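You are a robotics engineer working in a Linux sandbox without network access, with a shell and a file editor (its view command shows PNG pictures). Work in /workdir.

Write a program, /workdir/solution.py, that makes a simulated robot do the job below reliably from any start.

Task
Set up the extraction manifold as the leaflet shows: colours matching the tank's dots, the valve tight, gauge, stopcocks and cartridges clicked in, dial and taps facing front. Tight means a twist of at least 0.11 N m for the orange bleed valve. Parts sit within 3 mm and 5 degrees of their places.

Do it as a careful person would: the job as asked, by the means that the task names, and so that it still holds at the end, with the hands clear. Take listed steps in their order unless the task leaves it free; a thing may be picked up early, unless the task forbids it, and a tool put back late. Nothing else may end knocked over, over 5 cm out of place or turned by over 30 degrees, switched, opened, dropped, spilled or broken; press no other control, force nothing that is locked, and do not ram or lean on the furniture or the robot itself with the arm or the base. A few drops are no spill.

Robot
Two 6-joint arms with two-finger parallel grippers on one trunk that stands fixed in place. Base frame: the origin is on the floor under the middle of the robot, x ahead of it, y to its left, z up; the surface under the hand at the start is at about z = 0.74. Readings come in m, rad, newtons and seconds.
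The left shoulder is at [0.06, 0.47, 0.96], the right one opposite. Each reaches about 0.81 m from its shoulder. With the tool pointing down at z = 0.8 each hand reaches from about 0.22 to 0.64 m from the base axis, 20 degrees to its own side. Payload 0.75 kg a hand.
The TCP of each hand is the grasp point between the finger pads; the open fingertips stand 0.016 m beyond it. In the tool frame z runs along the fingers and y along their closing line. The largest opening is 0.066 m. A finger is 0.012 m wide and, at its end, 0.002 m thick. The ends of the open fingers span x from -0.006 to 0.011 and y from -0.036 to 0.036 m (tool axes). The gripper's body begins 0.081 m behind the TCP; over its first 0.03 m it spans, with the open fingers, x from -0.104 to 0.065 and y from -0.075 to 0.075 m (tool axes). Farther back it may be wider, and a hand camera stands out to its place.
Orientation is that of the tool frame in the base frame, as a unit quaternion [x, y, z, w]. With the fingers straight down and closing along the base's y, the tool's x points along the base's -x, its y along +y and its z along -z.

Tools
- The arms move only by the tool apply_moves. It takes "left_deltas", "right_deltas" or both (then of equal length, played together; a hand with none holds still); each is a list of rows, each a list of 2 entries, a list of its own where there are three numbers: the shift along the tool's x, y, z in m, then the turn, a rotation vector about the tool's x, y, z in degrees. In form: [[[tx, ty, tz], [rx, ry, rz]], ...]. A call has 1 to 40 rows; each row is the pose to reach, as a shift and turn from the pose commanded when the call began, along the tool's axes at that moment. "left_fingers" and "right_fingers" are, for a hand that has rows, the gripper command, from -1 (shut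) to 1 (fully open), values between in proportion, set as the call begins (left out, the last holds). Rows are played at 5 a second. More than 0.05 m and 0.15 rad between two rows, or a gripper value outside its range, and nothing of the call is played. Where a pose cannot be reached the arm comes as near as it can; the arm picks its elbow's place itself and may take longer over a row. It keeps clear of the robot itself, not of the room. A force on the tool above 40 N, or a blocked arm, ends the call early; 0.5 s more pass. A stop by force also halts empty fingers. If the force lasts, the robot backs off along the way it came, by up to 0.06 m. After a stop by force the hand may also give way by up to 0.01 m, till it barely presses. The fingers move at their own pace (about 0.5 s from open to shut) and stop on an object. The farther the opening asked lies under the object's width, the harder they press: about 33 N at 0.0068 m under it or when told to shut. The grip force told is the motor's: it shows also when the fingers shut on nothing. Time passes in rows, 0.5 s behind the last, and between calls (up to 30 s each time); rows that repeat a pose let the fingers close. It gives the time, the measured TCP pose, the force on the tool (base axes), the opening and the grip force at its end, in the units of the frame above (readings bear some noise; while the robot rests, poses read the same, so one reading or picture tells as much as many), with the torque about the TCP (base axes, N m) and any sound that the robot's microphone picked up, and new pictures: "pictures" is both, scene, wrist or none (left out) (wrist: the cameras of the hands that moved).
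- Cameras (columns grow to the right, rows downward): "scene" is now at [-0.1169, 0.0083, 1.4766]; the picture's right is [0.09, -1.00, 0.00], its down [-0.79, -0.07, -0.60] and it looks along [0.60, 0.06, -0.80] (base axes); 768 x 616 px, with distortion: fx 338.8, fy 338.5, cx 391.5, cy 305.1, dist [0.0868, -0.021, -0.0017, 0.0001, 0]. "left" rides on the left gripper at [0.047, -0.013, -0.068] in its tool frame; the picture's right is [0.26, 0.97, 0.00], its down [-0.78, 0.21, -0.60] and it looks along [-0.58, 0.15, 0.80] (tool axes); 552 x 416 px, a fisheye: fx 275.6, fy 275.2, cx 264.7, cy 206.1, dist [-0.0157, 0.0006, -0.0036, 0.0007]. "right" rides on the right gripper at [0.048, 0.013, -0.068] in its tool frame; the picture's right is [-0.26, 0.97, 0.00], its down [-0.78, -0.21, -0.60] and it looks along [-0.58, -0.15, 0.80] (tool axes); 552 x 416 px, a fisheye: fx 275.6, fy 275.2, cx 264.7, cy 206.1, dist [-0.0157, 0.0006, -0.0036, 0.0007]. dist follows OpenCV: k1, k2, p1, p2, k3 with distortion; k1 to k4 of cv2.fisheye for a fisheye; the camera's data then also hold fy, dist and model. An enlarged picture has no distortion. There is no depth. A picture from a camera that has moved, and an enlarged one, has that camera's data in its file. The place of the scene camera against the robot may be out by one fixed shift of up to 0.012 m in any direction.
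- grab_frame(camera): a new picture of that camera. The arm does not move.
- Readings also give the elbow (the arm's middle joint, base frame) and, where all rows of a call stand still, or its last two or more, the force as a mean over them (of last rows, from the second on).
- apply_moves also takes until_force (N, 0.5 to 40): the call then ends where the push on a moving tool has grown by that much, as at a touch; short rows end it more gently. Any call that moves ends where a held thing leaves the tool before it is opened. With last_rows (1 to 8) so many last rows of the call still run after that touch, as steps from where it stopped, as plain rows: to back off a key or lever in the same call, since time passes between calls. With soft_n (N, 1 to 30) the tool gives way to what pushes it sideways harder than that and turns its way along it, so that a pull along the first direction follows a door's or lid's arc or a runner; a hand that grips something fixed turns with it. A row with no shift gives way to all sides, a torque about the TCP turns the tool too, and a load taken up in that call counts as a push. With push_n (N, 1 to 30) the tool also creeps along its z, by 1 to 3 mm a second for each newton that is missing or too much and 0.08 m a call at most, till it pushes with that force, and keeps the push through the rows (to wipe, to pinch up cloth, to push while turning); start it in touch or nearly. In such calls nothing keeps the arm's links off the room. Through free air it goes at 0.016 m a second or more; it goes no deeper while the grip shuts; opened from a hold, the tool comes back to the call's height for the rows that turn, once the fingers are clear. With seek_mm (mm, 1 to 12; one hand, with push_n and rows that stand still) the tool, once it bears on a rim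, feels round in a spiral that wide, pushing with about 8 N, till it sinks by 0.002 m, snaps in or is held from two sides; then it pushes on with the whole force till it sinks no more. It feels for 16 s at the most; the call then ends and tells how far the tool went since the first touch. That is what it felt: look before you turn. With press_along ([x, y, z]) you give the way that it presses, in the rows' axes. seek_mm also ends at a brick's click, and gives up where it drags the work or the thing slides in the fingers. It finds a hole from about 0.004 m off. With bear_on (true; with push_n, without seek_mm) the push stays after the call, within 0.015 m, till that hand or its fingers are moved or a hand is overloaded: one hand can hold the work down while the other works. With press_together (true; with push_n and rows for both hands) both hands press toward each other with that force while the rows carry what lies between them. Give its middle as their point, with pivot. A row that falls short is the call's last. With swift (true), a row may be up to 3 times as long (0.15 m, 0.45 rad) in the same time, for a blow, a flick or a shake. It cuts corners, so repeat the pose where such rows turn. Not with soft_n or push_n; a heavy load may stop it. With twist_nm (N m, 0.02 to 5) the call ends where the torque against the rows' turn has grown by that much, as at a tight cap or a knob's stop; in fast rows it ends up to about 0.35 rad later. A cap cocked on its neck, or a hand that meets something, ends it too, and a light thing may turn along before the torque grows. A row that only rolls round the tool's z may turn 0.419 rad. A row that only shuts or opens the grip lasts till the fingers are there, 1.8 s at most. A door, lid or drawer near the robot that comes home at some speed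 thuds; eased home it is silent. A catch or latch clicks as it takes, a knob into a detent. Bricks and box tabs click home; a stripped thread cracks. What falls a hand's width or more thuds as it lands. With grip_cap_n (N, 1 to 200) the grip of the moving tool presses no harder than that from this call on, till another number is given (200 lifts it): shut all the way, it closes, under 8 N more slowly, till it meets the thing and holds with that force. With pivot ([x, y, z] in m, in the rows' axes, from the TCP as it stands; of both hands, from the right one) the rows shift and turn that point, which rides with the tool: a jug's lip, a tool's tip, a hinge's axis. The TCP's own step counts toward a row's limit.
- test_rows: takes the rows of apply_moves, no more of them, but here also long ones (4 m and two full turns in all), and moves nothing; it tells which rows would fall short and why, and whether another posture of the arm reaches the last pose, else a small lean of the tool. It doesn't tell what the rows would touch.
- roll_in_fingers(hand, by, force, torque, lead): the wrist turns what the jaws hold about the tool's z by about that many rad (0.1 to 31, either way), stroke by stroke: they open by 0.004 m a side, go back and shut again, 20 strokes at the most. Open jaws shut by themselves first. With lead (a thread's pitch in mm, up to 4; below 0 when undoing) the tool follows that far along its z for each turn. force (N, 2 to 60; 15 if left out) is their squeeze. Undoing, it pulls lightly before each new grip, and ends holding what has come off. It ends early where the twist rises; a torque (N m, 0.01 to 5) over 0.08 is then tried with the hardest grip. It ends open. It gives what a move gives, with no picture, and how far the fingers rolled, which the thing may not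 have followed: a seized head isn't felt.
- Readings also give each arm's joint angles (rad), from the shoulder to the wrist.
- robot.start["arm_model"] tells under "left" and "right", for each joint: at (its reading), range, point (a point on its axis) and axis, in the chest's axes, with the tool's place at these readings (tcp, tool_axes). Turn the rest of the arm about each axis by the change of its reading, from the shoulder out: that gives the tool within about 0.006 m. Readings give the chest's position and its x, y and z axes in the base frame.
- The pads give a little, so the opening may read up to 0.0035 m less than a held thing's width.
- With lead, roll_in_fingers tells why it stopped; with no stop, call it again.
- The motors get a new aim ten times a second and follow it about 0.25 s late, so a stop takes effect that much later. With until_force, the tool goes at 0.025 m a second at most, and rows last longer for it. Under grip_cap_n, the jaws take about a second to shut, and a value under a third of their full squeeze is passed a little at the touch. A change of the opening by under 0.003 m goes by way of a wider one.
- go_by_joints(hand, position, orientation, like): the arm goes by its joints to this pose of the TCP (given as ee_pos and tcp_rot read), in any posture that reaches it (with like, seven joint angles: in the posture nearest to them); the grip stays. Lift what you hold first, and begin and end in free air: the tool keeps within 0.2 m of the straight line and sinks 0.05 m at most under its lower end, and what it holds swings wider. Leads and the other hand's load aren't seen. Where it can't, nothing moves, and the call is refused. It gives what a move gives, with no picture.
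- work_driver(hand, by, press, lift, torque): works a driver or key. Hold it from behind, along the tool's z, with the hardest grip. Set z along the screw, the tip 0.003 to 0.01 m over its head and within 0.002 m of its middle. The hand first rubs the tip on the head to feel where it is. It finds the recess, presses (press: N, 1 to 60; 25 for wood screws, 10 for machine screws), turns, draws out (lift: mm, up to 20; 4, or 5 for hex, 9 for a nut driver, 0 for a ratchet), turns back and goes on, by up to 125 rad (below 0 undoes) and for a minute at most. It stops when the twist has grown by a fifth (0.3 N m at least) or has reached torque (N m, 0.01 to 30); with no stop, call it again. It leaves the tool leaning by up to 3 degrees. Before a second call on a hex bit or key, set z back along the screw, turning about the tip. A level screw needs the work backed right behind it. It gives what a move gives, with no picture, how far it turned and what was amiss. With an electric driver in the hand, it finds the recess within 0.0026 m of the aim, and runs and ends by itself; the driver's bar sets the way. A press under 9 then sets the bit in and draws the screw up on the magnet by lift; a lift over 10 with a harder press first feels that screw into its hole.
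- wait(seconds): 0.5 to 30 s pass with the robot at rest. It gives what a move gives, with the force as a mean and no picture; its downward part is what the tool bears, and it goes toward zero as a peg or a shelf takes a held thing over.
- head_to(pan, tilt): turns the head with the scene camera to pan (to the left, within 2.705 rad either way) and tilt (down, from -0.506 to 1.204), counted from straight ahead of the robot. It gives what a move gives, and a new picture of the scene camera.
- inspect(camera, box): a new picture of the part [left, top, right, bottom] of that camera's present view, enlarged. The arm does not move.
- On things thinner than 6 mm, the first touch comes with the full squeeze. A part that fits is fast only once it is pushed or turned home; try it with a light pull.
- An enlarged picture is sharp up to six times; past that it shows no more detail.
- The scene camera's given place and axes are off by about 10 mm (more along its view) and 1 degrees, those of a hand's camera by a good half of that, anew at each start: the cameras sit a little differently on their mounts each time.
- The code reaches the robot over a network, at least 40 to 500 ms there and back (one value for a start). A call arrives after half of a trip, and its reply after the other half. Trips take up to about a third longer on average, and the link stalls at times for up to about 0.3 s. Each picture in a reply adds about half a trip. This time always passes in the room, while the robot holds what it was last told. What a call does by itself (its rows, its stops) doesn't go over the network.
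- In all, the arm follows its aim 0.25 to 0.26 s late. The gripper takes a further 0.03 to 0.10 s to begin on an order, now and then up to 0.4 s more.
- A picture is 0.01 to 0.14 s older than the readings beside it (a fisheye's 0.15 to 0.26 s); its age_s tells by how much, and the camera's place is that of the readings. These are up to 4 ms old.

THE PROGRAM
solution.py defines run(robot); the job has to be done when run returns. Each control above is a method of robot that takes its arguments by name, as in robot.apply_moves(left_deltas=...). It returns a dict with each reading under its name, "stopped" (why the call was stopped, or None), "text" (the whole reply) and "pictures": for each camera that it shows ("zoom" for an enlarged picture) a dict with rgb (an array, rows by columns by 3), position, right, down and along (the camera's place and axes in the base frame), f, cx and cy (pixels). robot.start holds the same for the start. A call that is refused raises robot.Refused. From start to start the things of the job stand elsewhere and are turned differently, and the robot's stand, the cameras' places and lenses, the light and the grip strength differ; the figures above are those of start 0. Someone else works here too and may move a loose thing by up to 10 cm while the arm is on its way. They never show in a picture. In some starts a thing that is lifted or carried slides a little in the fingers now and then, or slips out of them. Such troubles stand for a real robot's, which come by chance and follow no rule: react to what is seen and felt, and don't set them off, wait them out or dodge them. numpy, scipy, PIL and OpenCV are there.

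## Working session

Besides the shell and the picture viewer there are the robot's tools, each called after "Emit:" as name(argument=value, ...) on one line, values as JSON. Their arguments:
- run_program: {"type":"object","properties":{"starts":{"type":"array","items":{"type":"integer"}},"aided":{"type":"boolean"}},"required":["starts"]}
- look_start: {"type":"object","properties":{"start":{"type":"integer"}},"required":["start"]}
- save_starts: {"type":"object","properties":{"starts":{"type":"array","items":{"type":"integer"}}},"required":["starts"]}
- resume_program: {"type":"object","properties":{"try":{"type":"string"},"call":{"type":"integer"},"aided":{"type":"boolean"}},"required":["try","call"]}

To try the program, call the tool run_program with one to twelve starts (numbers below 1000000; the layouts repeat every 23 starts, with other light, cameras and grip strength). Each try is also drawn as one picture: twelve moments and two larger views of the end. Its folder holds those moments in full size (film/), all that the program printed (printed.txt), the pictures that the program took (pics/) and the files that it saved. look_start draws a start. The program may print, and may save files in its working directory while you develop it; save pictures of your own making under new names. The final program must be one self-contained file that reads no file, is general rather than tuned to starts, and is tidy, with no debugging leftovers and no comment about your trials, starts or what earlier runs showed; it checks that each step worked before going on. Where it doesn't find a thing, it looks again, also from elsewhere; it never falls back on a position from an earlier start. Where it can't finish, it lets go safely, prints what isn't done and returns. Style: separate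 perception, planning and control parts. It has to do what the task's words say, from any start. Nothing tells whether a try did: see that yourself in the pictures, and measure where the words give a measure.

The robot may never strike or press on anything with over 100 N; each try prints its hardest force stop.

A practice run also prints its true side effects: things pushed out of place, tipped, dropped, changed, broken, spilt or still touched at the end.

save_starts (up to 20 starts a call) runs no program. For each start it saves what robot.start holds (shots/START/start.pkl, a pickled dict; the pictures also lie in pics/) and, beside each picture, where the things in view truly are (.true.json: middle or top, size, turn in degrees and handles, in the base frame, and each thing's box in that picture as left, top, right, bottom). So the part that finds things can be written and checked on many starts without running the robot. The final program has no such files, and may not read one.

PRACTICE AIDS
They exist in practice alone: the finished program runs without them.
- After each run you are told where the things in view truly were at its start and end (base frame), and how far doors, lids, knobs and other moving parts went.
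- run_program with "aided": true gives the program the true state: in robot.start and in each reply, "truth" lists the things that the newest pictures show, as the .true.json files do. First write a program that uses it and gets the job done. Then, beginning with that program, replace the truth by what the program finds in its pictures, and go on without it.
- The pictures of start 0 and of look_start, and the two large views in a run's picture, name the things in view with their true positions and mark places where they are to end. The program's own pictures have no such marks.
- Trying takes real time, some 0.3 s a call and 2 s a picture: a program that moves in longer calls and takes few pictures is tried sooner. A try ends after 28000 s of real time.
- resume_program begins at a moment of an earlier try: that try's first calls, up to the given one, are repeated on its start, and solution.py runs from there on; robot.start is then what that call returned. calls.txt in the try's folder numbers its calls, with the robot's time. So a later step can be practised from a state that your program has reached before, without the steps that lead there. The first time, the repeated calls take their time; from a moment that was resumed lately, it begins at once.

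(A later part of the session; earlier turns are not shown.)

```bash
cd /workdir; cat dev/src/f_world.py dev/src/f_zfind.py
```

```text
class Thing(Frame):
    """A thing in the room. It is sought by its main paint, in each of its attitudes."""

    def __init__(self, name, shape, paint=None, attitudes=()):
        super().__init__(shape=shape)
        self.name, self.paint, self.attitudes, self.found = name, paint, attitudes, paint is None
        self.bulky = shape.reach > 0.1

    def points(self):
        return apply(self.world, self.shape.hull)

    def middle(self):
        return apply(self.world, self.shape.middle)

    def moved(self, place, shift, turn):
        """The covariance of the thing's pose if it moved by about so many mm and degrees in the axes of a place."""
        A = carry(place, self.world)
        return A @ spread(shift, turn) @ A.T

    def slid(self, shift, turn):
        """The same, if it slid on what it stands on."""
        return self.moved(pose(self.middle()), (shift, shift, 0.1 + 0.02 * shift), (0.05, 0.05, turn))


class Part(Thing):
    """A thing that has a seat. It is fast once it has clicked or is tight, and sure once its attitude is beyond doubt."""

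    def __init__(self, kind, colour=None):
        name = f'{COLOURS[colour]} {kind.name}' if colour else kind.name
        attitudes = [rot_z(yaw) @ rest for rest in kind.rests
                     for yaw in (Kind.HEADINGS[:1] if kind.round and abs(rest[2, 2]) > 0.9 else Kind.HEADINGS) * DEG]
        super().__init__(name, kind.shape(colour), colour or kind.paint, attitudes)
        self.kind, self.colour = kind, colour
        self.seated = self.fast = self.sure = False
        self.shunned = []

    def slipped(self, amount):
        """The covariance of the held part's pose if it slipped between the fingertips by about so many mm."""
        pinch = self.parent.world @ pose(FINGERTIP - EZ * Kind.DEPTH)
        return self.moved(pinch, amount * np.array([1, 0.4, 1]), amount * np.array([1.5, 3, 1.5]))


class World:
    """All that is believed of the room, and the looks that improve it."""

    def __init__(self, link):
        start = link.robot.start
        self.belief = Belief()
        self.arms = {side: Arm(side, start, self.belief) for side in SIDES}
        link.arms = list(self.arms.values())
        self.camera = Frame()
        self.eyes = Eyes(link, {'scene': self.camera, **{side: arm.camera for side, arm in self.arms.items()}})
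        self.table = Thing('table', slab_shape((-550, 550), (-900, 900), (-40, 0), TABLE))
        self.table.state = pose((0.55, 0, TABLE_TOP))
        self.stand = Thing('stand', slab_shape((-300, 185), (-700, 700), (700, 840), ROBOT))
        self.back = Thing('leaflet and tub', slab_shape((205, 400), (-480, 330), (0, 300), GLASS), GLASS)
        facing = [rot_z(yaw * DEG) for yaw in range(-40, 41, 10)]
        self.tank = Thing('tank', tank_shape(), WHITE, facing)
        self.tray = Thing('tray', tray_shape(), GREY, facing)
        self.mat = Thing('mat', mat_shape(), GREY, facing)
        self.back.parent = self.tank
        self.parts = {}
        for kind in make_kinds().values():
            for colour in COLOURS if kind.name in ('tube', 'stopcock', 'cartridge') else [None]:
                self.parts[kind.name, colour] = Part(kind, colour)

    def things(self, besides=None):
        fixed = [self.table, self.stand, self.back, self.tank, self.tray, self.mat]
        return [thing for thing in fixed + list(self.parts.values()) if thing.found and thing is not besides]

    def scenery(self):
        return self.things() + [piece for arm in self.arms.values() for piece in arm.body]

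    def of_kind(self, name):
        return [part for part in self.parts.values() if part.kind.name == name]

    def load(self, side):
        return next((part for part in self.parts.values() if part.parent is self.arms[side].tool), None)

    def holder(self, part):
        return next((side for side, arm in self.arms.items() if part.parent is arm.tool), None)

    def inland(self, points):
        """How far points are from the edge of the table; below zero beyond it."""
        return (self.table.shape.high - np.abs(apply(inv(self.table.world), points)))[..., :2].min(-1)

    def put(self, thing, place, cov):
        """Forget what was known of the thing's pose, and believe this."""
        thing.state, thing.parent, thing.found = place.copy(), None, True
        self.belief.doubt(thing, cov, keep=0)

    def lose(self, part):
        self.put(part, part.world, spread(100, 60))
        part.found = part.seated = part.sure = False

    def carrier(self, part):
        """What a part sits on in the end, and its pose there."""
        y, rack = SEATS.get(part.colour, 0), self.parts['rack', None]
        carrier, y, z = {
            'valve': (self.tank, PORT_Y, PORT_TOP - 11),
            'gauge': (self.tank, -PORT_Y, PORT_TOP - 11),
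            'rack': (self.tank, 0, TANK_FLOOR),
            'tube': (rack, y * np.sign(rack.world[1, 1]), RACK_FLOOR),
            'lid': (self.tank, 0, RIM - LID_SKIRT),
            'stopcock': (self.parts['lid', None], y, LID_PORT - 6.4),
            'cartridge': (self.parts.get(('stopcock', part.colour)), 0, STOPCOCK_TOP - 9)}[part.kind.name]
        return carrier, pose((0, y * MM, z * MM))

    def seat(self, part):
        carrier, local = self.carrier(part)
        return carrier.world @ local

    def misfit(self, part):
        """How far a part is off its seat: sideways, upward, in tilt and in turn."""
        D = inv(self.seat(part)) @ part.world
        turn = 0.0 if part.kind.round else min(wrap(math.atan2(D[1, 0], D[0, 0]) - part.kind.yaws), key=abs)
        return norm(apply(D, EZ * part.kind.depth / 2)[:2]), D[2, 3], angle_between(D[:3, 2], EZ), turn

    def accept(self, part):
        """The part is seated: it is where its seat lets it be, and rides on its carrier from now on."""
        carrier, turn = self.carrier(part)[0], inv(self.seat(part)) @ part.world
        wanted = self.seat(part) @ pose(rotation=rot_z(math.atan2(turn[1, 0], turn[0, 0])))
        play = {'rack': (3, 0.1), 'tube': (1, 1.5), 'lid': (0.8, 0.1)}.get(part.kind.name, (0.3, 0.7))
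        self.belief.observe(part, carrier, part.world, wanted, spread((play[0], play[0], 0.4), (play[1], play[1], 30)))
        self.belief.attach(part, carrier)
        part.seated = True

    def study(self, targets, cameras, aim=None, cases=({},), besides=(), least=0.4):
        """Look at the targets, and at some things besides, and correct what is believed. False where they are not seen.

        Each case tells, as a covariance for each, how things may have moved unseen. The first cases are the likelier.
        """
        belief, sightings = self.belief, []
        aim = np.vstack([thing.points() for thing in targets]) if aim is None else aim
        for name in cameras:
            unsure = belief.between(targets[0], self.eyes.cameras[name], pose(aim.mean(0)))
            first, last = (math.sqrt((unsure + case.get(targets[0], 0)).diagonal()[:3].max()) for case in (cases[0], cases[-1]))
            view = self.eyes.zoom(name, aim, max(8 * MM + 2 * first, last))
            if view:
                sightings.append((view, [*targets, *besides, *(self.arms[name].fingers if name in self.arms else [])]))
        known, best = belief.cov, (least, None, None)
        for k, case in enumerate(cases):
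            belief.cov = known.copy()
            for thing, cov in case.items():
                belief.doubt(thing, cov)
            fit = Fit(belief, sightings, self.scenery()).hunt().run()
            supports = [fit.support(thing) for thing in targets]
            worth = min([share for share, count in supports if count >= 12 or count == supports[0][1]])
            worth -= 0.05 * k + 0.1 * max(fit.surprise() - 6, 0)
            fit.undo()
            if worth > best[0]:
                best = worth, fit, belief.cov
            if best[0] > 0.7:
                break
        belief.cov = best[2] if best[1] else known
        if best[1]:
            best[1].keep()
        return best[1] is not None

    def study_fingers(self, side):
        """Learn how the hand's camera sits from where it sees the fingers."""
        arm = self.arms[side]
        aim = np.vstack([apply(finger.world, finger.shape.corners[0]) for finger in arm.fingers])
        fit = Fit(self.belief, [(self.eyes.zoom(side, aim, 12 * MM), arm.fingers)], arm.fingers).hunt(3000).run((20, 14, 9, 5, 4))
        fit.keep() if min(fit.support(finger)[0] for finger in arm.fingers) > 0.6 else fit.undo()


class Finder:
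    """Looks for things whose places are not known."""

    FIELD = np.array([(x, y, TABLE_TOP + z) for x in (0.22, 0.78) for y in (-0.75, 0.75) for z in (0, 0.1)])

    def __init__(self, world):
        self.world = world

    def allowed(self, points):
        """Where a thing may be: over the table, and short of the leaflet and the tub."""
        inside = (self.world.inland(points) > 10 * MM) & (points[..., 0] < 0.85)
        if self.world.tank.found:
            own = apply(inv(self.world.tank.world), points)[..., :2]
            inside &= ~((own > self.world.back.shape.low[:2]) & (own[..., 1:] < self.world.back.shape.high[1])).all(-1)
        return inside

    def floor(self, thing, points):
        """The height of what the thing would rest on at each point."""
        world, heights = self.world, np.full(len(points), TABLE_TOP)
        if thing in (world.tank, world.tray, world.mat):
            return heights + (BOARD + thing.shape.low[2]) * (thing is not world.tank)
        for other in world.things(thing):
            if other in (world.tray, world.mat) or (other.bulky and other.attitudes and not thing.bulky):
                heights = np.maximum(heights, other.world[2, 3] + other.shape.deck(apply(inv(other.world), points)))
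        return heights

    def settle(self, thing, place, eye):
        """The place, moved along the line of sight until the thing rests."""
        middle, lowest = apply(place, thing.shape.middle), apply(place, thing.shape.hull)[:, 2].min()
        levels = TABLE_TOP + np.arange(0.14, -0.001, -0.002)
        shifts = np.outer((levels - lowest) / (middle - eye)[2], middle - eye)
        feet = apply(place, thing.shape.hull[:8]) if thing.bulky else middle[None]
        floors = self.floor(thing, (shifts[:, None] + feet).reshape(-1, 3)).reshape(len(levels), -1).mean(1)
        level = floors[np.argmax(np.abs(floors - levels) < 1.01 * MM)] if not thing.bulky else floors[-3]
        return shifted(place, (middle - eye) * (level - lowest) / (middle - eye)[2])

    def odds(self, thing, place):
        """A part likelier stands than lies, and likeliest in a holder."""
        tray = self.world.tray
        if place[2, 2] < 0.9:
            return 1.0 if place[2, 2] > -0.9 else 0.8
        held = tray.found and np.linalg.norm(apply(tray.world, tray.shape.base) - place[:3, 3], axis=1).min() < 4 * MM
        return 1.4 if held else 1.1

    def guesses(self, chart, thing, pixel, slide, every):
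        """The thing's likeliest places round a pixel, the best first, each after how much it explains."""
        heart, eye, found = thing.shape.heart(thing.paint), chart.view.camera.world[:3, 3], []
        for R in thing.attitudes[::every]:
            height = TABLE_TOP + BOARD + R[2] @ heart - (thing.shape.hull @ R[2]).min()
            place = pose(chart.view.at_height(pixel, height) - R @ heart, R)
            found.append(chart.rate(thing, place, slide * thing.shape.reach))
        found.sort(key=lambda guess: -guess[0] * self.odds(thing, guess[2]))
        step = 1.9 / chart.span(1, found[0][2][:3, 3])
        found = [chart.rate(thing, self.settle(thing, place, eye), step) for _, _, place in found[:12 // every]]
        return sorted(found, key=lambda guess: -guess[0] * self.odds(thing, guess[2]))

    def suppose(self, thing, place, camera):
        """Believe that the thing rests about here, as the camera saw it."""
        world = self.world
        world.put(thing, place, spread(1000, 60))
        middle = thing.middle()
        ray = pose(middle, frame_along(middle - camera.world[:3, 3]))
        across = 5 if thing.bulky else 1.5
        world.belief.observe(thing, camera, ray, ray, spread((across, across, 1000), 60))
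        if not isinstance(thing, Part):
            doubt = spread((1000, 1000, 0.3), (0.1, 0.1, 4))
        elif thing.bulky:
            doubt = spread((1000, 1000, 4), (4, 4, 5))
        elif abs(place[2, 2]) > 0.9:
            doubt = spread((1000, 1000, 1), (1.5, 1.5, 10))
        else:
            doubt = spread((1000, 1000, 2), (12, 5, 8))
        level = pose(middle, frame_along(EZ, place[:3, 2]))
        world.belief.observe(thing, None, level, level, doubt)

    def pin(self, thing, view, pixel):
        """Fit the likeliest places in a near view, and believe the best if it is good enough."""
        world = self.world
        others = [other for other in world.scenery() if other is not thing]
        grain = thing.shape.reach / (40 if thing.bulky else 25) * view.f / norm(view.at_height(pixel, TABLE_TOP) - view.camera.world[:3, 3])
        chart, tried, best = Chart(view, others, max(grain, 2)), [], (0, None)
        for gain, share, place in self.guesses(chart, thing, pixel, 0.2 if thing.bulky else 0.6, 1):
            if len(tried) == 4 or 2.5 * gain < best[0] or share < 0.03:
                break
            if all(norm(step_between(place, other) / [0.02, 0.02, 0.02, 0.45, 0.45, 0.45]) > 1 for other in tried):
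                tried.append(place)
                self.suppose(thing, place, view.camera)
                fit = Fit(world.belief, [(view, [thing])], others + [thing]).hunt(500).run()
                seen, odds, support = inv(view.camera.world) @ thing.world, self.odds(thing, thing.world), fit.support(thing)[0]
                fit.undo()
                gain, share, _ = chart.rate(thing, view.camera.world @ seen)
                worth = gain * (0.5 + support) * odds
                if share > 0.1 and support > 0.45 and share + support > 0.8 and worth > best[0]:
                    best = worth, place
        thing.found = best[1] is not None
        if thing.found:
            self.suppose(thing, best[1], view.camera)
            Fit(world.belief, [(view, [thing])], others + [thing]).hunt(500).run().keep()
        return thing.found

    def find(self, thing, camera, wide):
        """Look for a thing in a wide view, then closely where it seems to be."""
        world = self.world
        thing.found = False
        chart = Chart(wide, world.scenery(), 3 if thing.bulky else 1.5)
        every = max(1, len(thing.attitudes) // 24)
        found = [self.guesses(chart, thing, pixel, 0.8, every)[0] for pixel in chart.spots(thing, self.allowed)]
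        tried = []
        for _, share, place in sorted(found, key=lambda guess: -guess[0] * guess[1] ** 2):
            heart = apply(place, thing.shape.heart(thing.paint))
            new = all(norm(heart - other) > 0.5 * thing.shape.reach for other in tried)
            if new and len(tried) < 4 and share > 0.05 and self.allowed(heart):
                tried.append(heart)
                view = world.eyes.zoom(camera, apply(place, thing.shape.hull), 30 * MM)
                if view and self.pin(thing, view, view.project(heart)):
                    return True
        return False

    def chart_table(self):
        world = self.world
        world.table.state, (x, y) = Chart(world.eyes.zoom('scene', self.FIELD), [], 3).table()
        world.table.shape = slab_shape((-x, x), (-y, y), (-40, 0), TABLE)

    def find_lost(self, camera, area):
        """Look over an area for all that is not found, the larger before the smaller."""
        world = self.world
        things = [world.tank, *world.of_kind('lid'), *world.of_kind('rack'), world.tray, world.mat]
        things += [part for name in ('valve', 'cartridge', 'stopcock', 'tube', 'gauge') for part in world.of_kind(name)]
        lost = [thing for thing in things if not thing.found]
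        wide = lost and world.eyes.zoom(camera, area)
        for thing in lost if wide else []:
            self.find(thing, camera, wide)

    def survey(self):
        """Find things from the scene camera: the tank first, then what is round it."""
        world = self.world
        if not world.tank.found:
            world.back.found = self.find(world.tank, 'scene', world.eyes.zoom('scene', self.FIELD))
        if world.tank.found:
            self.find_lost('scene', world.tank.world[:3, 3] + [[-0.22, -0.56, 0], [-0.22, 0.56, 0], [0.25, 0, 0.08]])
        self.find_lost('scene', self.FIELD)

    def review(self):
        """Check from the scene camera that the loose things are where they are believed to be; if not, seek them."""
        world = self.world
        for thing in (world.tank, world.tray, world.mat):
            riders = [part for part in world.parts.values() if part.seated and part.rides_on(thing)]
            cases = [{thing: thing.slid(shift, shift / 3)} for shift in (0.5, 8, 45)]
            thing.found = thing.found and world.study([thing], ['scene'], cases=cases, besides=riders, least=0.35)
        for part in world.parts.values():
            if part.found and not part.seated and not world.holder(part):
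                if not world.study([part], ['scene'], cases=[{part: part.slid(0.3, 1)}], least=0.35):
                    world.lose(part)
        self.survey()

    def try_seat(self, part):
        """Whether a lost part is seen in its seat."""
        world = self.world
        world.put(part, world.seat(part), spread(1000, 60))
        world.belief.observe(part, world.carrier(part)[0], part.world, part.world, spread((1, 1, 3), (2, 2, 15)))
        if not world.study([part], ['scene'], least=0.55):
            world.lose(part)
        return part.found
```

```bash
cd /workdir; cat dev/src/g_plan.py
```

```text
# ======================================================================================
# Planning
# ======================================================================================


class Obstacles:
    """Things as they stand at one moment."""

    NEAR = 20 * MM

    def __init__(self, things):
        self.things = []
        for thing in things:
            corners = apply(thing.world, thing.shape.hull)
            self.things.append((thing.shape, inv(thing.world), corners.min(0) - self.NEAR, corners.max(0) + self.NEAR))

    def gaps(self, points):
        """How far each point is from the nearest thing, counted up to NEAR."""
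        flat = points.reshape(-1, 3)
        gaps, least, most = np.full(len(flat), self.NEAR), flat.min(0), flat.max(0)
        for shape, back, low, high in self.things:
            if (least < high).all() and (most > low).all():
                near = np.flatnonzero(((flat > low) & (flat < high)).all(1))
                if len(near):
                    gaps[near] = np.minimum(gaps[near], shape.distance(apply(back, flat[near])))
        return gaps.reshape(points.shape[:-1])


class Probes:
    """Points all over a hand, and how much room each should have."""

    def __init__(self, arm):
        fingers = []
        for finger in arm.fingers:
            fine, coarse = finger.shape.skin(4 * MM), finger.shape.skin(12 * MM)
            fingers.append(np.vstack([fine[fine[:, 2] > -22 * MM], coarse[coarse[:, 2] <= -22 * MM]]))
        palm = arm.tool.shape.skin(18 * MM)
        self.shut = np.vstack(fingers + [palm])
        self.sides = np.repeat([-1, 1, 0], [len(points) for points in fingers + [palm]])
        self.margins = np.minimum(0.5 * MM + 0.055 * (FINGERTIP[2] - self.shut[:, 2]), 9 * MM)
        self.corners = np.vstack([self.shut[self.shut[:, 2] > 15 * MM][::4], arm.tool.shape.hull])

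    def at(self, opening):
        return self.shut + np.outer(self.sides, EY * opening / 2)


@dataclasses.dataclass
class Access:
    """How wide the fingers open at a part, and where the hand comes from or goes to."""
    opening: float
    back: np.ndarray
    cost: float


@dataclasses.dataclass
class Leg:
    """One hand takes a part to its seat, or sets it down on the way there. Last is the hand that is to seat it."""
    side: str
    grasp: np.ndarray
    width: float
    taking: Access
    target: np.ndarray
    final: bool
    last: str


class Planner:
    """Finds grasps, places to change the grasp or the hand, and ways there."""

    BACK, LIFT = 35 * MM, 40 * MM
    ROOM = 0.05
    DETOUR = 2.5

    def __init__(self, world):
        self.world = world
        self.probes = {side: Probes(arm) for side, arm in world.arms.items()}

    def effort(self, side, tools, rises):
        """The cost of each tool pose for an arm, by its posture there and above; infinite where it is out of reach."""
        arm = self.world.arms[side]
        above = tools.copy()
        above[:, 2, 3] += rises
        q = arm.angles_for(tools)
        room = np.minimum(arm.chain.room(q), arm.chain.room(arm.angles_for(above)))
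        lowest = (tools[:, 2, :3] @ self.probes[side].corners.T).min(1) + tools[:, 2, 3]
        lean = np.arccos(np.clip(-tools[:, 2, 2], -1, 1))
        cost = 0.7 * lean ** 2 + 1.5 * ramp(room, 0.35, 0) ** 2 + 0.25 * q[:, 3] ** 2 + 0.04 * q[:, 5] ** 2
        return np.where((room > self.ROOM) & (lowest > TABLE_TOP), cost, np.inf)

    def access(self, side, tool, width, obstacles, own):
        """The best way for open fingers to come to a tool pose or leave it, or None. Own is the part between them."""
        arm, probes, best = self.world.arms[side], self.probes[side], None
        ways = [-tool[:3, 2], unit(EZ - tool[:3, 2]), EZ]
        for gap, narrow in ((7 * MM, 0), (4 * MM, 0.25), (2.5 * MM, 0.6)):
            if best and best.cost <= narrow:
                break
            points = apply(tool, probes.at(width + 2 * gap))
            there = (obstacles.gaps(points) - probes.margins).min()
            for k, way in enumerate(ways if there > 0 else []):
                if arm.chain.room(arm.angles_for(shifted(tool, way * self.BACK))) < self.ROOM:
                    continue
                swept = points + np.linspace(0.15, 1, 5)[:, None, None] * way * self.BACK
                spare = min(there, (obstacles.gaps(swept) - probes.margins).min())
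                cost = narrow + 0.05 * k + float(ramp(spare, 4 * MM, 0)) ** 2
                if spare > 0 and (not best or cost < best.cost) and own.gaps(swept).min() > 1.5 * MM:
                    best = Access(width + 2 * gap, way * self.BACK, cost)
                    if spare == there:
                        break
        return best

    def leaving(self, side, part, tool, place, width):
        """The best way for the hand to leave a part at a place, or None."""
        return self.access(side, tool, width, Obstacles(self.world.things(part)), Obstacles([Frame(place, shape=part.shape)]))

    def gap(self, side, tool):
        """How near a hand would be to anything at a tool pose."""
        return Obstacles(self.world.things()).gaps(apply(tool, self.probes[side].at(self.world.arms[side].width))).min()

    def stations(self, part, attitudes, count=1):
        """Poses in which the part can be set down on the free table, with a cost for each."""
        world = self.world
        obstacles = Obstacles([t for t in world.things(part) if t is not world.table])
        spots = np.array([(x, y, TABLE_TOP) for x in np.arange(0.26, 0.52, 0.03) for y in np.arange(-0.2, 0.21, 0.04)])
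        spots = spots[(world.inland(spots) > 55 * MM) & (spots[:, 0] < world.tank.world[0, 3] - 0.1)]
        found = []
        if part.bulky:
            if world.mat.found:
                spots = np.vstack([spots, world.mat.world[:3, 3]])
            skin = part.shape.skin(15 * MM)
            skin = skin[skin[:, 2] < 20 * MM] + EZ * 9 * MM
            for yaw in Kind.HEADINGS * DEG:
                points = spots[:, None] + skin @ rot_z(yaw).T
                free = (obstacles.gaps(points).min(1) > 8 * MM) & (world.inland(points).min(1) > -10 * MM)
                found += [(pose(spot, rot_z(yaw)), 0.0) for spot in spots[free]]
            return found
        ring = np.array([(r * math.cos(a), r * math.sin(a), 5 * MM) for r in (0, 0.02, 0.045) for a in np.arange(8) * math.pi / 4])
        chosen = []
        for spot in sorted(spots, key=lambda p: math.hypot(p[0] - 0.38, p[1])):
            if len(chosen) < count and obstacles.gaps(spot + ring).min() > 15 * MM and all(norm(spot - p) > 0.07 for p in chosen):
                chosen.append(spot)
        for spot, attitude, yaw in itertools.product(chosen, attitudes, Kind.HEADINGS * DEG):
            R = rot_z(yaw) @ attitude
            place = spot - (R @ part.shape.middle) * [1, 1, 0] - EZ * (part.shape.hull @ R[2]).min()
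            found.append((pose(place, R), 0.5 * (R[2, 2] < 0.9)))
        return found

    def leg(self, part):
        """The first leg of the cheapest way of the part to its seat, or None."""
        rests = [R for R in part.kind.rests if R[2, 2] > -0.9]
        best = self._search(part, [])
        for attitudes, count, fair in ((rests[:1], 1, self.DETOUR + 1.5), (rests, 1, 2 * self.DETOUR + 1.5), (rests, 3, np.inf)):
            if best is None or best[0] > fair:
                best = self._search(part, self.stations(part, attitudes, count)) or best

    def _search(self, part, stations):
        """Places and grasps form a graph. Room for the hand is only checked where the cheapest way needs it."""
        world, kind, sides, holder = self.world, part.kind, list(self.world.arms), self.world.holder(part)
        grasps, widths, prices = kind.grasps, kind.widths, kind.costs
        if holder:
            grasps, widths, prices = np.r_[grasps, [inv(part.local)]], np.r_[widths, world.arms[holder].width + PAD_GIVE], np.r_[prices, 0]
        seats = [world.seat(part) @ pose(rotation=rot_z(yaw)) for yaw in kind.yaws]
        places = np.array([part.world] + seats + [place for place, _ in stations])
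        goal = np.repeat([False, True, False], [1, len(seats), len(stations)])
        toll = np.r_[np.inf, np.zeros(len(seats)), [self.DETOUR + cost for _, cost in stations]]
        tools = (places[:, None] @ grasps).reshape(-1, 4, 4)
        keys = np.round(tools[:, :3].reshape(-1, 12) @ np.sqrt(np.arange(2, 14)), 7)
        _, first, index = np.unique(keys, return_index=True, return_inverse=True)
        rises = np.where(goal, kind.rise, self.LIFT)[first // len(grasps)]
        costs = np.concatenate([self.effort(side, tools[first], rises) + self.dislike(part, side, tools[first]) for side in sides])
        index = np.hstack([index.reshape(len(places), -1) + k * len(first) for k in range(len(sides))])
        blind = 3 * np.maximum(kind.lean_to_see - np.arctan2(-grasps[:, 2, 0], -grasps[:, 2, 2]), 0)
        extra = np.tile(prices / 2 + np.outer(goal, blind), len(sides))
        obstacles, checked = Obstacles(world.things(part)), {}
        if holder:
            column = (sides.index(holder) + 1) * len(grasps) - 1
            extra[0], extra[0, column], costs[index[0, column]], checked[index[0, column]] = np.inf, 0, 0, None
        useful = np.isfinite(costs[index]).sum(0) > 1
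        columns, index, extra = np.flatnonzero(useful), index[:, useful], extra[:, useful]
        while useful.any():
            table = costs[index] + extra
            left, steps = np.where(goal, 0, np.inf), []
            for _ in range(4 if stations else 1):
                onward = table + (left + toll)[:, None]
                steps.append(onward.argmin(0))
                total = table + onward.min(0)
                steps.append(total.argmin(1))
                left = np.where(goal, 0, total.min(1))
            if not np.isfinite(left[0]):
                return None
            way, place = [], 0
            while not goal[place]:
                column = steps.pop()[place]
                way += [(place, column), (steps[-1][column], column)]
                place = steps.pop()[column]
            new = [(place, column) for place, column in way if index[place, column] not in checked]
            for place, column in new:
                side, g = divmod(columns[column], len(grasps))
                own = Obstacles([Frame(places[place], shape=part.shape)])
                access = self.access(sides[side], places[place] @ grasps[g], widths[g], obstacles, own)
                checked[index[place, column]] = access
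                costs[index[place, column]] += access.cost if access else np.inf
            if not new:
                target, column = way[1]
                side, g = divmod(columns[column], len(grasps))
                return left[0], Leg(sides[side], grasps[g], widths[g], checked[index[0, column]], places[target],
                                    bool(goal[target]), sides[columns[way[-1][1]] // len(grasps)])
        return None

    @staticmethod
    def dislike(part, side, tools):
        """The cost of tool poses like those at which something went wrong with this part."""
        cost = np.zeros(len(tools))
        for T in (T for hand, T in part.shunned if hand == side):
            cost += 1.5 * np.exp(-((tools[:, :3, 3] - T[:3, 3]) ** 2).sum(1) / 0.02 ** 2 - ((tools[:, :3, :3] - T[:3, :3]) ** 2).sum((1, 2)) / 0.5)
        return cost

    def order(self, parts):
        """Parts of one kind, those first whose seats are farthest for the hand that fills them."""
        def stretch(part):
            leg = part.found and self.leg(part)
            return norm(self.world.seat(part)[:3, 3] - self.world.arms[leg.last].chain.shoulder) if leg else 0
        return sorted(parts, key=stretch, reverse=True) if len(parts) > 1 else parts

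    def aside(self, part):
        """A tool pose that has the held part, as it is tilted, a little over the free table; or None."""
        side, stations = self.world.holder(part), self.stations(part, [part.world[:3, :3]], 3)
        if not stations:
            return None
        tools = np.array([shifted(place, EZ * 30 * MM) @ inv(part.local) for place, _ in stations])
        costs = self.effort(side, tools, -25 * MM)
        return tools[costs.argmin()] if np.isfinite(costs.min()) else None

    def swing(self, part, opening):
        """The best arc of tool poses, about the origin of a seated knob, for turning it clockwise; and the hand."""
        seat, obstacles, best = self.world.seat(part)[:3, 3], Obstacles(self.world.things(part)), (0, None, None)
        headings = np.arange(180, -180, -5) * DEG
        for (side, arm), lean in itertools.product(self.world.arms.items(), np.arange(0, 51, 10) * DEG):
            arc = np.array([pose(EZ * 25 * MM - R @ [1.5 * MM, 0, 11 * MM], R) for R in (leaning(h, lean) for h in headings)])
            tools, probes = pose(seat) @ arc, self.probes[side]
            q = arm.angles_for(tools)
            free = arm.chain.room(q) > 0.1
            for k in np.flatnonzero(free):
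                free[k] = (obstacles.gaps(apply(tools[k], probes.at(opening))) - probes.margins).min() > 3 * MM
            first = 0
            for k in range(len(arc)):
                if not free[k] or not free[k - 1] or np.abs(q[k] - q[k - 1]).max() > 0.25:
                    first = k
                worth = min(k - first, 24) * (1 - 0.75 * lean)
                if worth > best[0]:
                    best = worth, side, arc[max(first, k - 24):k + 1]
        return best[1:]

    def way(self, side, goal):
        """Joint angles that lead to the goal over all that is between: the arm is raised at both ends as needed."""
        arm, probes, load = self.world.arms[side], self.probes[side], self.world.load(side)
        other = next(a for a in self.world.arms.values() if a is not arm)
        obstacles = Obstacles(self.world.things(load) + other.body)
        points, margins = probes.at(arm.width)[::2], probes.margins[::2]
        if load:
            skin = apply(load.local, load.shape.skin((14 if load.bulky else 7) * MM))
            points, margins = np.vstack([points, skin]), np.r_[margins, np.full(len(skin), 2 * MM)]
        ends = [(obstacles.gaps(apply(arm.pose_at(q), points)) - margins).min() for q in (arm.angles, goal)]
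        raised, best = np.array([0, -1, 0, 0, 0, 0]), None
        for up, down in sorted(itertools.product((0, 0.08, 0.17, 0.28, 0.42), repeat=2), key=sum):
            path = [arm.angles + up * raised] * (up > 0) + [goal + down * raised] * (down > 0) + [goal]
            if (arm.chain.room(np.array(path)) < 0).any():
                continue
            poses = []
            for a, b in zip([arm.angles] + path, path):
                count = math.ceil(norm((b - a) * [0.6, 0.6, 0.4, 0.25, 0.25, 0.12]) / 0.015) + 1
                poses += [arm.pose_at(q) for q in np.linspace(a, b, count + 1)[1:]]
            poses = np.array(poses)
            spare = (obstacles.gaps(points @ poses[:, :3, :3].transpose(0, 2, 1) + poses[:, None, :3, 3]) - margins).min(1)
            wanted = np.full(len(poses), 9 * MM)
            for end, T in zip(ends, (arm.tool.world, poses[-1])):
                wanted = np.minimum(wanted, end - 2 * MM + 0.08 * np.linalg.norm(poses[:, :3, 3] - T[:3, 3], axis=1))
            short = (wanted - spare).max()
            if short <= 0:
                return path
            if best is None or short < best[0]:
                best = short, path, spare.min()
        return best[1] if best and best[2] > min(0, *ends) - 2 * MM else None
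```

```bash
cd /workdir; cat dev/src/c_things.py dev/src/b_solid.py
```

```text
# The things of the job. Each stands on the origin of its frame, with its front toward -x.

TABLE_TOP = 0.74
BOARD = 10 * MM
SEATS = {RED: 82, YELLOW: 41, GREEN: -41, BLUE: -82}
PORT_Y, PORT_TOP = 158, 52.2
TANK_FLOOR, RIM = 14, 112
RACK_FLOOR, RACK_TOP = 3, 40
LID_SKIRT, LID_PLATE, LID_PORT = 6.5, 16.5, 23.7
STOPCOCK_TOP = 30.8
TUBE_ROW, CARTRIDGE_ROW, FITTING_ROW, STOPCOCK_ROW = 89.5, 29.8, -29.8, -89.5
COLUMNS = (81, 27, -27, -81)


def tank_shape():
    s = Shape()
    s.box((-55.6, 55.6), (-181.7, 181.7), (0, 7.1), WHITE, TOP_EDGES)
    s.box((-44, 44), (-109, 109), (7, TANK_FLOOR), UNKNOWN, NO_EDGES)
    for k in (-1, 1):
        s.box((-18.7, 18.7), (k * 115, k * 178.6), (7, 39.6), WHITE, TOP_EDGES)
        s.post(0, k * PORT_Y, (39.6, PORT_TOP), 8.3, BRASS, 4.6)
        s.box((k * 44.1, k * 49.8), (-114.8, 114.8), (RIM - 0.1, RIM), MINT, TOP_EDGES)
        s.box((-49.8, 49.8), (k * 109.2, k * 114.8), (RIM - 0.1, RIM), MINT, TOP_EDGES)
        s.box((k * 44, k * 50), (-115, 115), (7, RIM), GLASS)
        s.box((-50, 50), (k * 109, k * 115), (7, RIM), GLASS)
    s.rod((18, -PORT_Y, 22), (42, -PORT_Y, 22), 4, BRASS, traced=NO_EDGES)
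    for colour, y in SEATS.items():
        s.rod((-50.3, y, 96), (-50.5, y, 96), 8.99, colour, traced=TOP_EDGES)
    return s.done()


def tray_shape():
    s = Shape()
    s.box((-122.9, 115.8), (-114.7, 114.7), (-6.7, 0), GREY)
    for y in COLUMNS:
        s.post(TUBE_ROW, y, (0, 27.6), 13, GREY, 8.7, TOP_EDGES)
        s.post(CARTRIDGE_ROW, y, (0, 27.5), 13, GREY, 8.6, NO_EDGES)
        s.post(STOPCOCK_ROW, y, (0, 7), 7, GREY, 3.4, NO_EDGES)
    for y in (-54, 54):
        s.post(FITTING_ROW, y, (0, 11), 8.5, GREY, 4.6, NO_EDGES)
    return s.done()


def mat_shape():
    s = Shape()
    s.box((-120, 120), (-125, 125), (-6.7, 0), GREY)
    return s.done()


def slab_shape(x, y, z, paint):
    s = Shape()
    s.box(x, y, z, paint, NO_EDGES)
    return s.done()


def rack_shape(_):
    s = Shape()
    s.box((-41, 41), (-105.9, 105.9), (0, RACK_FLOOR), WHITE, TOP_EDGES)
    s.box((-22, 22), (-106, 106), (RACK_TOP - 3, RACK_TOP), WHITE, TOP_EDGES)
    for k in (-1, 1):
        s.box((-20, 20), (k * 100, k * 103), (RACK_FLOOR, RACK_TOP - 3), UNKNOWN, NO_EDGES)
    for y in SEATS.values():
        s.post(0, y, (RACK_TOP, RACK_TOP + 0.05), 8.8, HOLE, traced=TOP_EDGES)
        s.post(0, y, (RACK_FLOOR, 11), 11.5, UNKNOWN, traced=NO_EDGES)
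    s.post(0, 0, (RACK_FLOOR, RACK_TOP - 3), 4, UNKNOWN, traced=NO_EDGES)
    s.post(0, 0, (RACK_TOP, 87.5), 7.8, BLACK)
    return s.done()


def lid_shape(_):
    s = Shape()
    s.box((-43, 43), (-108, 108), (0, LID_SKIRT), UNKNOWN, NO_EDGES)
    s.box((-52, 52), (-117.5, 117.5), (LID_SKIRT, LID_PLATE), WHITE, TOP_EDGES)
    for colour, y in SEATS.items():
        s.post(0, y, (LID_PLATE, LID_PLATE + 0.2), 13.45, colour, traced=TOP_EDGES)
        s.post(0, y, (LID_PLATE, LID_PORT), 6.1, WHITE, 3.1)
    s.post(0, 0, (LID_PLATE, 25.8), 7.8, BLACK)
    s.post(0, 0, (25.8, 43.9), 10.8, BLACK)
    return s.done()


def tube_shape(colour):
    s = Shape()
    s.post(0, 0, (0, 75), 7.95, GLASS)
    s.post(0, 0, (52.5, 71.3), 8.02, colour, 8)
    return s.done()


def stopcock_shape(colour):
    s = Shape()
    s.post(0, 0, (0, 6.8), 2.5, colour)
    s.post(0, 0, (6.8, STOPCOCK_TOP), 5.9, colour, 4.0)
    s.rod((-8.2, 0, 14.8), (6.7, 0, 14.8), 3.8, WHITE)
    s.box((-14.9, -8.2), (-1.3, 1.3), (9.0, 20.6), WHITE)
    return s.done()


def cartridge_shape(colour):
    s = Shape()
    s.post(0, 0, (0, 9), 2.5, WHITE)
    s.post(0, 0, (9, 30), 7.7, WHITE)
    s.post(0, 0, (30, 70.8), 7.7, UNKNOWN, traced=NO_EDGES)
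    s.post(0, 0, (46.5, 66.2), 7.8, colour)
    s.post(0, 0, (70.8, 72), 10.45, colour, 6.5)
    return s.done()


def gauge_shape(_):
    s = Shape()
    s.post(0, 0, (0, 11), 4, BRASS)
    s.post(0, 0, (11, 19), 6.5, BRASS)
    s.rod((9, 0, 39.5), (-10.5, 0, 39.5), 20.75, BLACK)
    s.rod((-10.5, 0, 39.5), (-10.55, 0, 39.5), 18.5, WHITE, traced=TOP_EDGES)
    return s.done()


def valve_shape(_):
    s = Shape()
    s.post(0, 0, (0, 11), 4, BRASS)
    s.post(0, 0, (11, 17.7), 6.5, BRASS)
    s.post(0, 0, (17.7, 27.5), 12.8, ORANGE)
    s.post(0, 0, (27.5, 30), 12, ORANGE, traced=NO_EDGES)
    s.post(0, 0, (30, 30.05), 12, LIT_ORANGE, traced=TOP_EDGES)
    return s.done()


# The hand, in the tool's frame. A finger's frame lies at its side of the opening.

FINGERTIP = np.array([3.5, 0, 16]) * MM
WIDEST = 66 * MM
PAD_GIVE = 1.2 * MM


def finger_shape(side):
    sections = [(16, (-1.5, 8.5), (-0.1, 1.4)), (-25, (-17, 16.4), (4.2, 19.8)), (-40, (-23.5, 21), (5.7, 25.5)),
                (-48, (-28, 30), (6.5, 28)), (-72, (-28, 30), (7, 28))]
    s = Shape()
    for k, (front, back) in enumerate(zip(sections, sections[1:])):
        s.block([(xs[i], side * ys[j], z) for i in (0, 1) for j in (0, 1) for z, xs, ys in (back, front)],
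                ROBOT, NO_EDGES if k else ALL_EDGES)
    return s.done()


def palm_shape(side):
    s = Shape()
    s.box((-24, 26), (-77, 77), (-99, -72), ROBOT, NO_EDGES)
    s.box((-40, 18), (-45, 45), (-135, -85), ROBOT, NO_EDGES)
    s.box((-114, -40), (-23, 23), (-136, -95), ROBOT, NO_EDGES)
    s.box((26, 66), (side * 1, -side * 27), (-92, -68), GLASS)
    s.rod((0, 0, -135), (0, 0, -225), 40, ROBOT, traced=NO_EDGES)
    return s.done()


def limb_shape(length):
    s = Shape()
    s.post(0, 0, (-30, length), 45, ROBOT, traced=NO_EDGES)
    return s.done()


class Kind:
    """A kind of loose part: how it can be held, how it can lie, and how it goes to its seat.

    A hold is a height, the width there, the headings that it allows (None: any) and a cost. A rest is a tilt and a
    spin, in degrees. The part enters its seat by its depth, and is clear of all around the seat at its rise.
    """

    HEADINGS = np.arange(0, 360, 15)
    DEPTH = 5 * MM

    def __init__(self, name, shape, paint, holds, rests, yaws, depth, rise):
        self.name, self.shape, self.paint, self.yaws = name, shape, paint, np.array(yaws) * DEG
        self.round = len(yaws) == len(self.HEADINGS)
        self.rests = [rot_y(tilt * DEG) @ rot_z(spin * DEG) for tilt, spin in rests]
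        self.depth, self.rise = depth * MM, rise * MM
        self.bulky = len(rests) == 1
        self.clicks = name in ('gauge', 'stopcock', 'cartridge')
        self.lean_to_see = (32 if name == 'valve' else 14) * DEG
        leans = np.r_[-20:51:10] if self.bulky else np.r_[-130:-59:15, -50:51:10, 60:136:15]
        skin, finger = shape(RED).skin(1.5 * MM if not self.bulky else 6 * MM), finger_shape(1)
        found = []
        for height, width, headings, cost in holds:
            for lean in leans * DEG:
                fits = None
                for heading in np.array(self.HEADINGS if headings is None else headings) * DEG:
                    R = leaning(heading, lean)
                    grasp = pose(EZ * height * MM - R @ (FINGERTIP - EZ * self.DEPTH), R)
                    if fits is None or not self.round:
                        points = apply(inv(grasp), skin)
                        points[:, 1] = np.abs(points[:, 1]) - width * MM / 2
                        points = points[points[:, 1] > 0]
                        fits = not len(points) or finger.distance(points).min() > -0.3 * MM
                    if fits:
                        found.append((grasp, width * MM, cost))
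        self.grasps, self.widths, self.costs = (np.array(column) for column in zip(*found))


def make_kinds():
    any_yaw, upright = Kind.HEADINGS, (0, 0)
    kinds = [
        Kind('valve', valve_shape, ORANGE, [(24, 25.6, None, 0)], [upright, (63, 0), (90, 0), (180, 0)], any_yaw, 11, 25),
        Kind('gauge', gauge_shape, BLACK, [(39, 42, (0, 180), 0), (44, 20.7, (90, 270), 0.3)],
             [upright, (90, 0), (90, 180), (63, 90), (63, 270)], [0], 11, 25),
        Kind('rack', rack_shape, WHITE, [(76, 15.4, None, 0)], [upright], [0, 180], RIM - TANK_FLOOR, 112),
        Kind('tube', tube_shape, None, [(68, 16, None, 0), (55, 16, None, 0.3), (38, 16, None, 0.6)],
             [upright, (90, 0)], any_yaw, RACK_TOP - RACK_FLOOR, 106),
        Kind('lid', lid_shape, WHITE, [(36, 21.6, None, 0)], [upright], [0], LID_SKIRT, 25),
        Kind('stopcock', stopcock_shape, None, [(25, 12, None, 0), (16, 12, (0, 180), 0.3)],
             [upright, (90, 108), (90, 252), (90, 54), (90, 306), (90, 0)], [0], 6.4, 22),
        Kind('cartridge', cartridge_shape, None, [(42, 15.4, None, 0), (58, 15.7, None, 0.2), (26, 15.4, None, 0.1)],
             [upright, (88, 0), (180, 0)], any_yaw, 9, 22)]
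    return {kind.name: kind for kind in kinds}

# ======================================================================================
# Shapes
# ======================================================================================

PAINTS = np.arange(16)
UNKNOWN, RED, YELLOW, GREEN, BLUE, ORANGE, LIT_ORANGE, BRASS, WHITE, BLACK, GREY, MINT, TABLE, HOLE, GLASS, ROBOT = PAINTS.tolist()
COLOURS = {RED: 'red', YELLOW: 'yellow', GREEN: 'green', BLUE: 'blue'}
VAGUE = (UNKNOWN, HOLE)
NO_EDGES, TOP_EDGES, ALL_EDGES = range(3)


class Shape:
    """Six-sided blocks and round rods in a thing's own frame. They are entered in mm; glass is solid but unseen."""

    FACES = [(0, 1, 3, 2), (4, 6, 7, 5), (0, 4, 5, 1), (2, 3, 7, 6), (0, 2, 6, 4), (1, 5, 7, 3)]
    EDGES = [(i, i | b) for i in range(8) for b in (1, 2, 4) if not i & b]

    def __init__(self):
        self.blocks, self.rods = [], []

    def block(self, corners, paint, traced=ALL_EDGES):
        """Corners in the order of a box's: z changes fastest, then y, then x."""
        self.blocks.append((np.array(corners, float) * MM, paint, NO_EDGES if paint == GLASS else traced))

    def box(self, x, y, z, paint, traced=ALL_EDGES):
        self.block(list(itertools.product(sorted(x), sorted(y), sorted(z))), paint, traced)

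    def rod(self, a, b, radius, paint, bore=0.0, traced=ALL_EDGES):
        self.rods.append((np.array(a, float) * MM, np.array(b, float) * MM, radius * MM, bore * MM, paint,
                          NO_EDGES if paint == GLASS else traced))

    def post(self, x, y, z, radius, paint, bore=0.0, traced=ALL_EDGES):
        self.rod((x, y, z[0]), (x, y, z[1]), radius, paint, bore, traced)

    def done(self):
        self.corners = corners = np.array([b[0] for b in self.blocks]).reshape(-1, 8, 3)
        quads = corners[:, self.FACES]
        normals = unit(np.cross(quads[:, :, 2] - quads[:, :, 0], quads[:, :, 3] - quads[:, :, 1]))
        outward = np.sign(np.einsum('kfi,kfi->kf', normals, quads.mean(2) - corners.mean(1)[:, None]))
        self.normals = normals * outward[..., None]
        self.offsets = np.einsum('kfi,kfi->kf', self.normals, quads.mean(2))
        self.lines = np.array([c[list(edge)] for c, _, traced in self.blocks for edge in self.EDGES
                               if traced == ALL_EDGES or (traced == TOP_EDGES and edge[0] & 1)]).reshape(-1, 2, 3)
        self.base, self.top = (np.array([r[i] for r in self.rods]).reshape(-1, 3) for i in (0, 1))
        self.radius, self.bore, self.traced = (np.array([r[i] for r in self.rods], float) for i in (2, 3, 5))
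        self.length = np.linalg.norm(self.top - self.base, axis=1)
        self.axis = unit(self.top - self.base)
        self.paints = np.array([b[1] for b in self.blocks] + [r[4] for r in self.rods])
        self.traceable = len(self.lines) > 0 or (self.traced > NO_EDGES).any()
        self.hull = self.skin(1.0)
        self.low, self.high = self.hull.min(0), self.hull.max(0)
        self.middle = (self.low + self.high) / 2
        self.reach = np.linalg.norm(self.hull - self.middle, axis=1).max()
        return self

    def skin(self, spacing):
        """Points all over the solids' faces, at most the spacing apart."""
        def shares(length):
            return np.linspace(0, 1, math.ceil(length / spacing) + 1)

        points = []
        for corners in self.corners:
            steps = [shares(max(norm(corners[i | b] - corners[i]) for i in range(8) if not i & b)) for b in (4, 2, 1)]
            grid = np.stack(np.meshgrid(*steps, indexing='ij'), -1).reshape(-1, 3)
            grid = grid[((grid == 0) | (grid == 1)).any(1)]
            points.append(np.einsum('na,nb,nc,abci->ni', *np.stack([1 - grid.T, grid.T], -1), corners.reshape(2, 2, 2, 3)))
        for base, top, radius in zip(self.base, self.top, self.radius):
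            turns = np.linspace(0, 2 * math.pi, max(12, math.ceil(2 * math.pi * radius / spacing)), endpoint=False)
            ring = radius * np.column_stack([np.cos(turns), np.sin(turns)]) @ frame_along(top - base)[:, :2].T
            points += [base + (top - base) * s + ring for s in shares(norm(top - base))] + [[base, top]]
        return np.vstack(points)

    def heart(self, paint):
        """The middle of the solids that have this paint."""
        middles = np.vstack([self.corners.mean(1), (self.base + self.top) / 2])
        return middles[self.paints == paint].mean(0)

    def deck(self, points):
        """The height of the topmost flat face over or under each point that something could lie on."""
        corners = self.corners[~np.isin(self.paints[:len(self.corners)], (GLASS, MINT))]
        low, high = corners.min(1), corners.max(1)
        over = ((points[:, None, :2] > low[:, :2]) & (points[:, None, :2] < high[:, :2])).all(2)
        return np.where(over, high[:, 2], -np.inf).max(1)

    def distance(self, points):
        """How far each point lies from the nearest solid; below zero inside."""
        flat = (points @ self.normals.reshape(-1, 3).T - self.offsets.ravel()).reshape(len(points), -1, 6)
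        flat = np.sqrt((np.maximum(flat, 0) ** 2).sum(2)) + np.minimum(flat.max(2), 0)
        o = points[:, None] - self.base
        height = (o * self.axis).sum(2)
        side = np.sqrt(np.maximum((o * o).sum(2) - height ** 2, 0)) - self.radius
        end = np.abs(height - self.length / 2) - self.length / 2
        round_ = np.hypot(np.maximum(side, 0), np.maximum(end, 0)) + np.minimum(np.maximum(side, end), 0)
        return np.hstack([flat, round_]).min(1)

    def cast(self, eye, rays):
        """Distance to the first seen solid along each unit ray, and its paint."""
        with np.errstate(divide='ignore', invalid='ignore'):
            slope = (rays @ self.normals.reshape(-1, 3).T).reshape(len(rays), -1, 6)
            t = (self.offsets - self.normals @ eye) / slope
            enter = np.where(slope < 0, t, -np.inf).max(2)
            flat = np.where((enter < np.where(slope > 0, t, np.inf).min(2)) & (enter > 0), enter, np.inf)
            o = eye - self.base
            height, climb = (o * self.axis).sum(1), rays @ self.axis.T
            a, b = 1 - climb ** 2, rays @ o.T - climb * height
            c = (o * o).sum(1) - height ** 2
            root = np.sqrt(b * b - a * (c - self.radius ** 2))
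            ends = -height / climb, (self.length - height) / climb
            enter = np.maximum((-b - root) / a, np.minimum(*ends))
            round_ = np.where((enter < np.minimum((root - b) / a, np.maximum(*ends))) & (enter > 0), enter, np.inf)
            bored = a * enter ** 2 + 2 * b * enter + c < self.bore ** 2
        both = np.hstack([flat, round_])
        both[:, self.paints == GLASS] = np.inf
        first, rows = both.argmin(1), np.arange(len(rays))
        hole = np.hstack([np.zeros(flat.shape, bool), bored])[rows, first]
        return both[rows, first], np.where(hole, HOLE, self.paints[first])

    def outline(self, eye, spacing):
        """Points on the traced edges as seen from the eye, about an angle of spacing apart, and the edges' directions."""
        base, top, axis, radius, bore, traced = (v[self.traced > NO_EDGES] for v in (
            self.base, self.top, self.axis, self.radius, self.bore, self.traced))
        to_eye = eye - base
        to_eye -= axis * (to_eye * axis).sum(1, keepdims=True)
        u = unit(to_eye + 1e-9)
        v = np.cross(axis, u)
        k = np.minimum(radius / np.maximum(np.linalg.norm(to_eye, axis=1), 1e-9), 1)[:, None]
        sides = [radius[:, None] * (k * u + s * np.sqrt(1 - k * k) * v) for s in (-1, 1)]
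        lines = np.vstack([self.lines] + [np.stack([base + s, top + s], 1) for s in sides])
        span = np.linalg.norm(unit(lines[:, 0] - eye) - unit(lines[:, 1] - eye), axis=1)
        which, share = self._spread(np.minimum(np.round(span / spacing), 60))
        run = lines[which, 1] - lines[which, 0]
        points, tangents = lines[which, 0] + run * share, unit(run)
        whole = traced == ALL_EDGES
        centres, radii = np.vstack([base, top, base, top]), np.r_[radius * whole, radius, bore * whole, bore]
        count = np.clip(np.round(2 * math.pi * radii / np.linalg.norm(centres - eye, axis=1) / spacing), 10, 60)
        which, share = self._spread(count * (radii > 0))
        u, v = np.tile(u, (4, 1))[which], np.tile(v, (4, 1))[which]
        c, s = np.cos(2 * math.pi * share), np.sin(2 * math.pi * share)
        return (np.vstack([points, centres[which] + radii[which, None] * (c * u + s * v)]),
                np.vstack([tangents, c * v - s * u]))

    @staticmethod
    def _spread(counts):
        counts = counts.astype(int)
        which = np.repeat(np.arange(len(counts)), counts)
        index = np.arange(len(which)) - np.repeat(np.cumsum(counts) - counts, counts)
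        return which, ((index + 0.5) / counts[which])[:, None]
```

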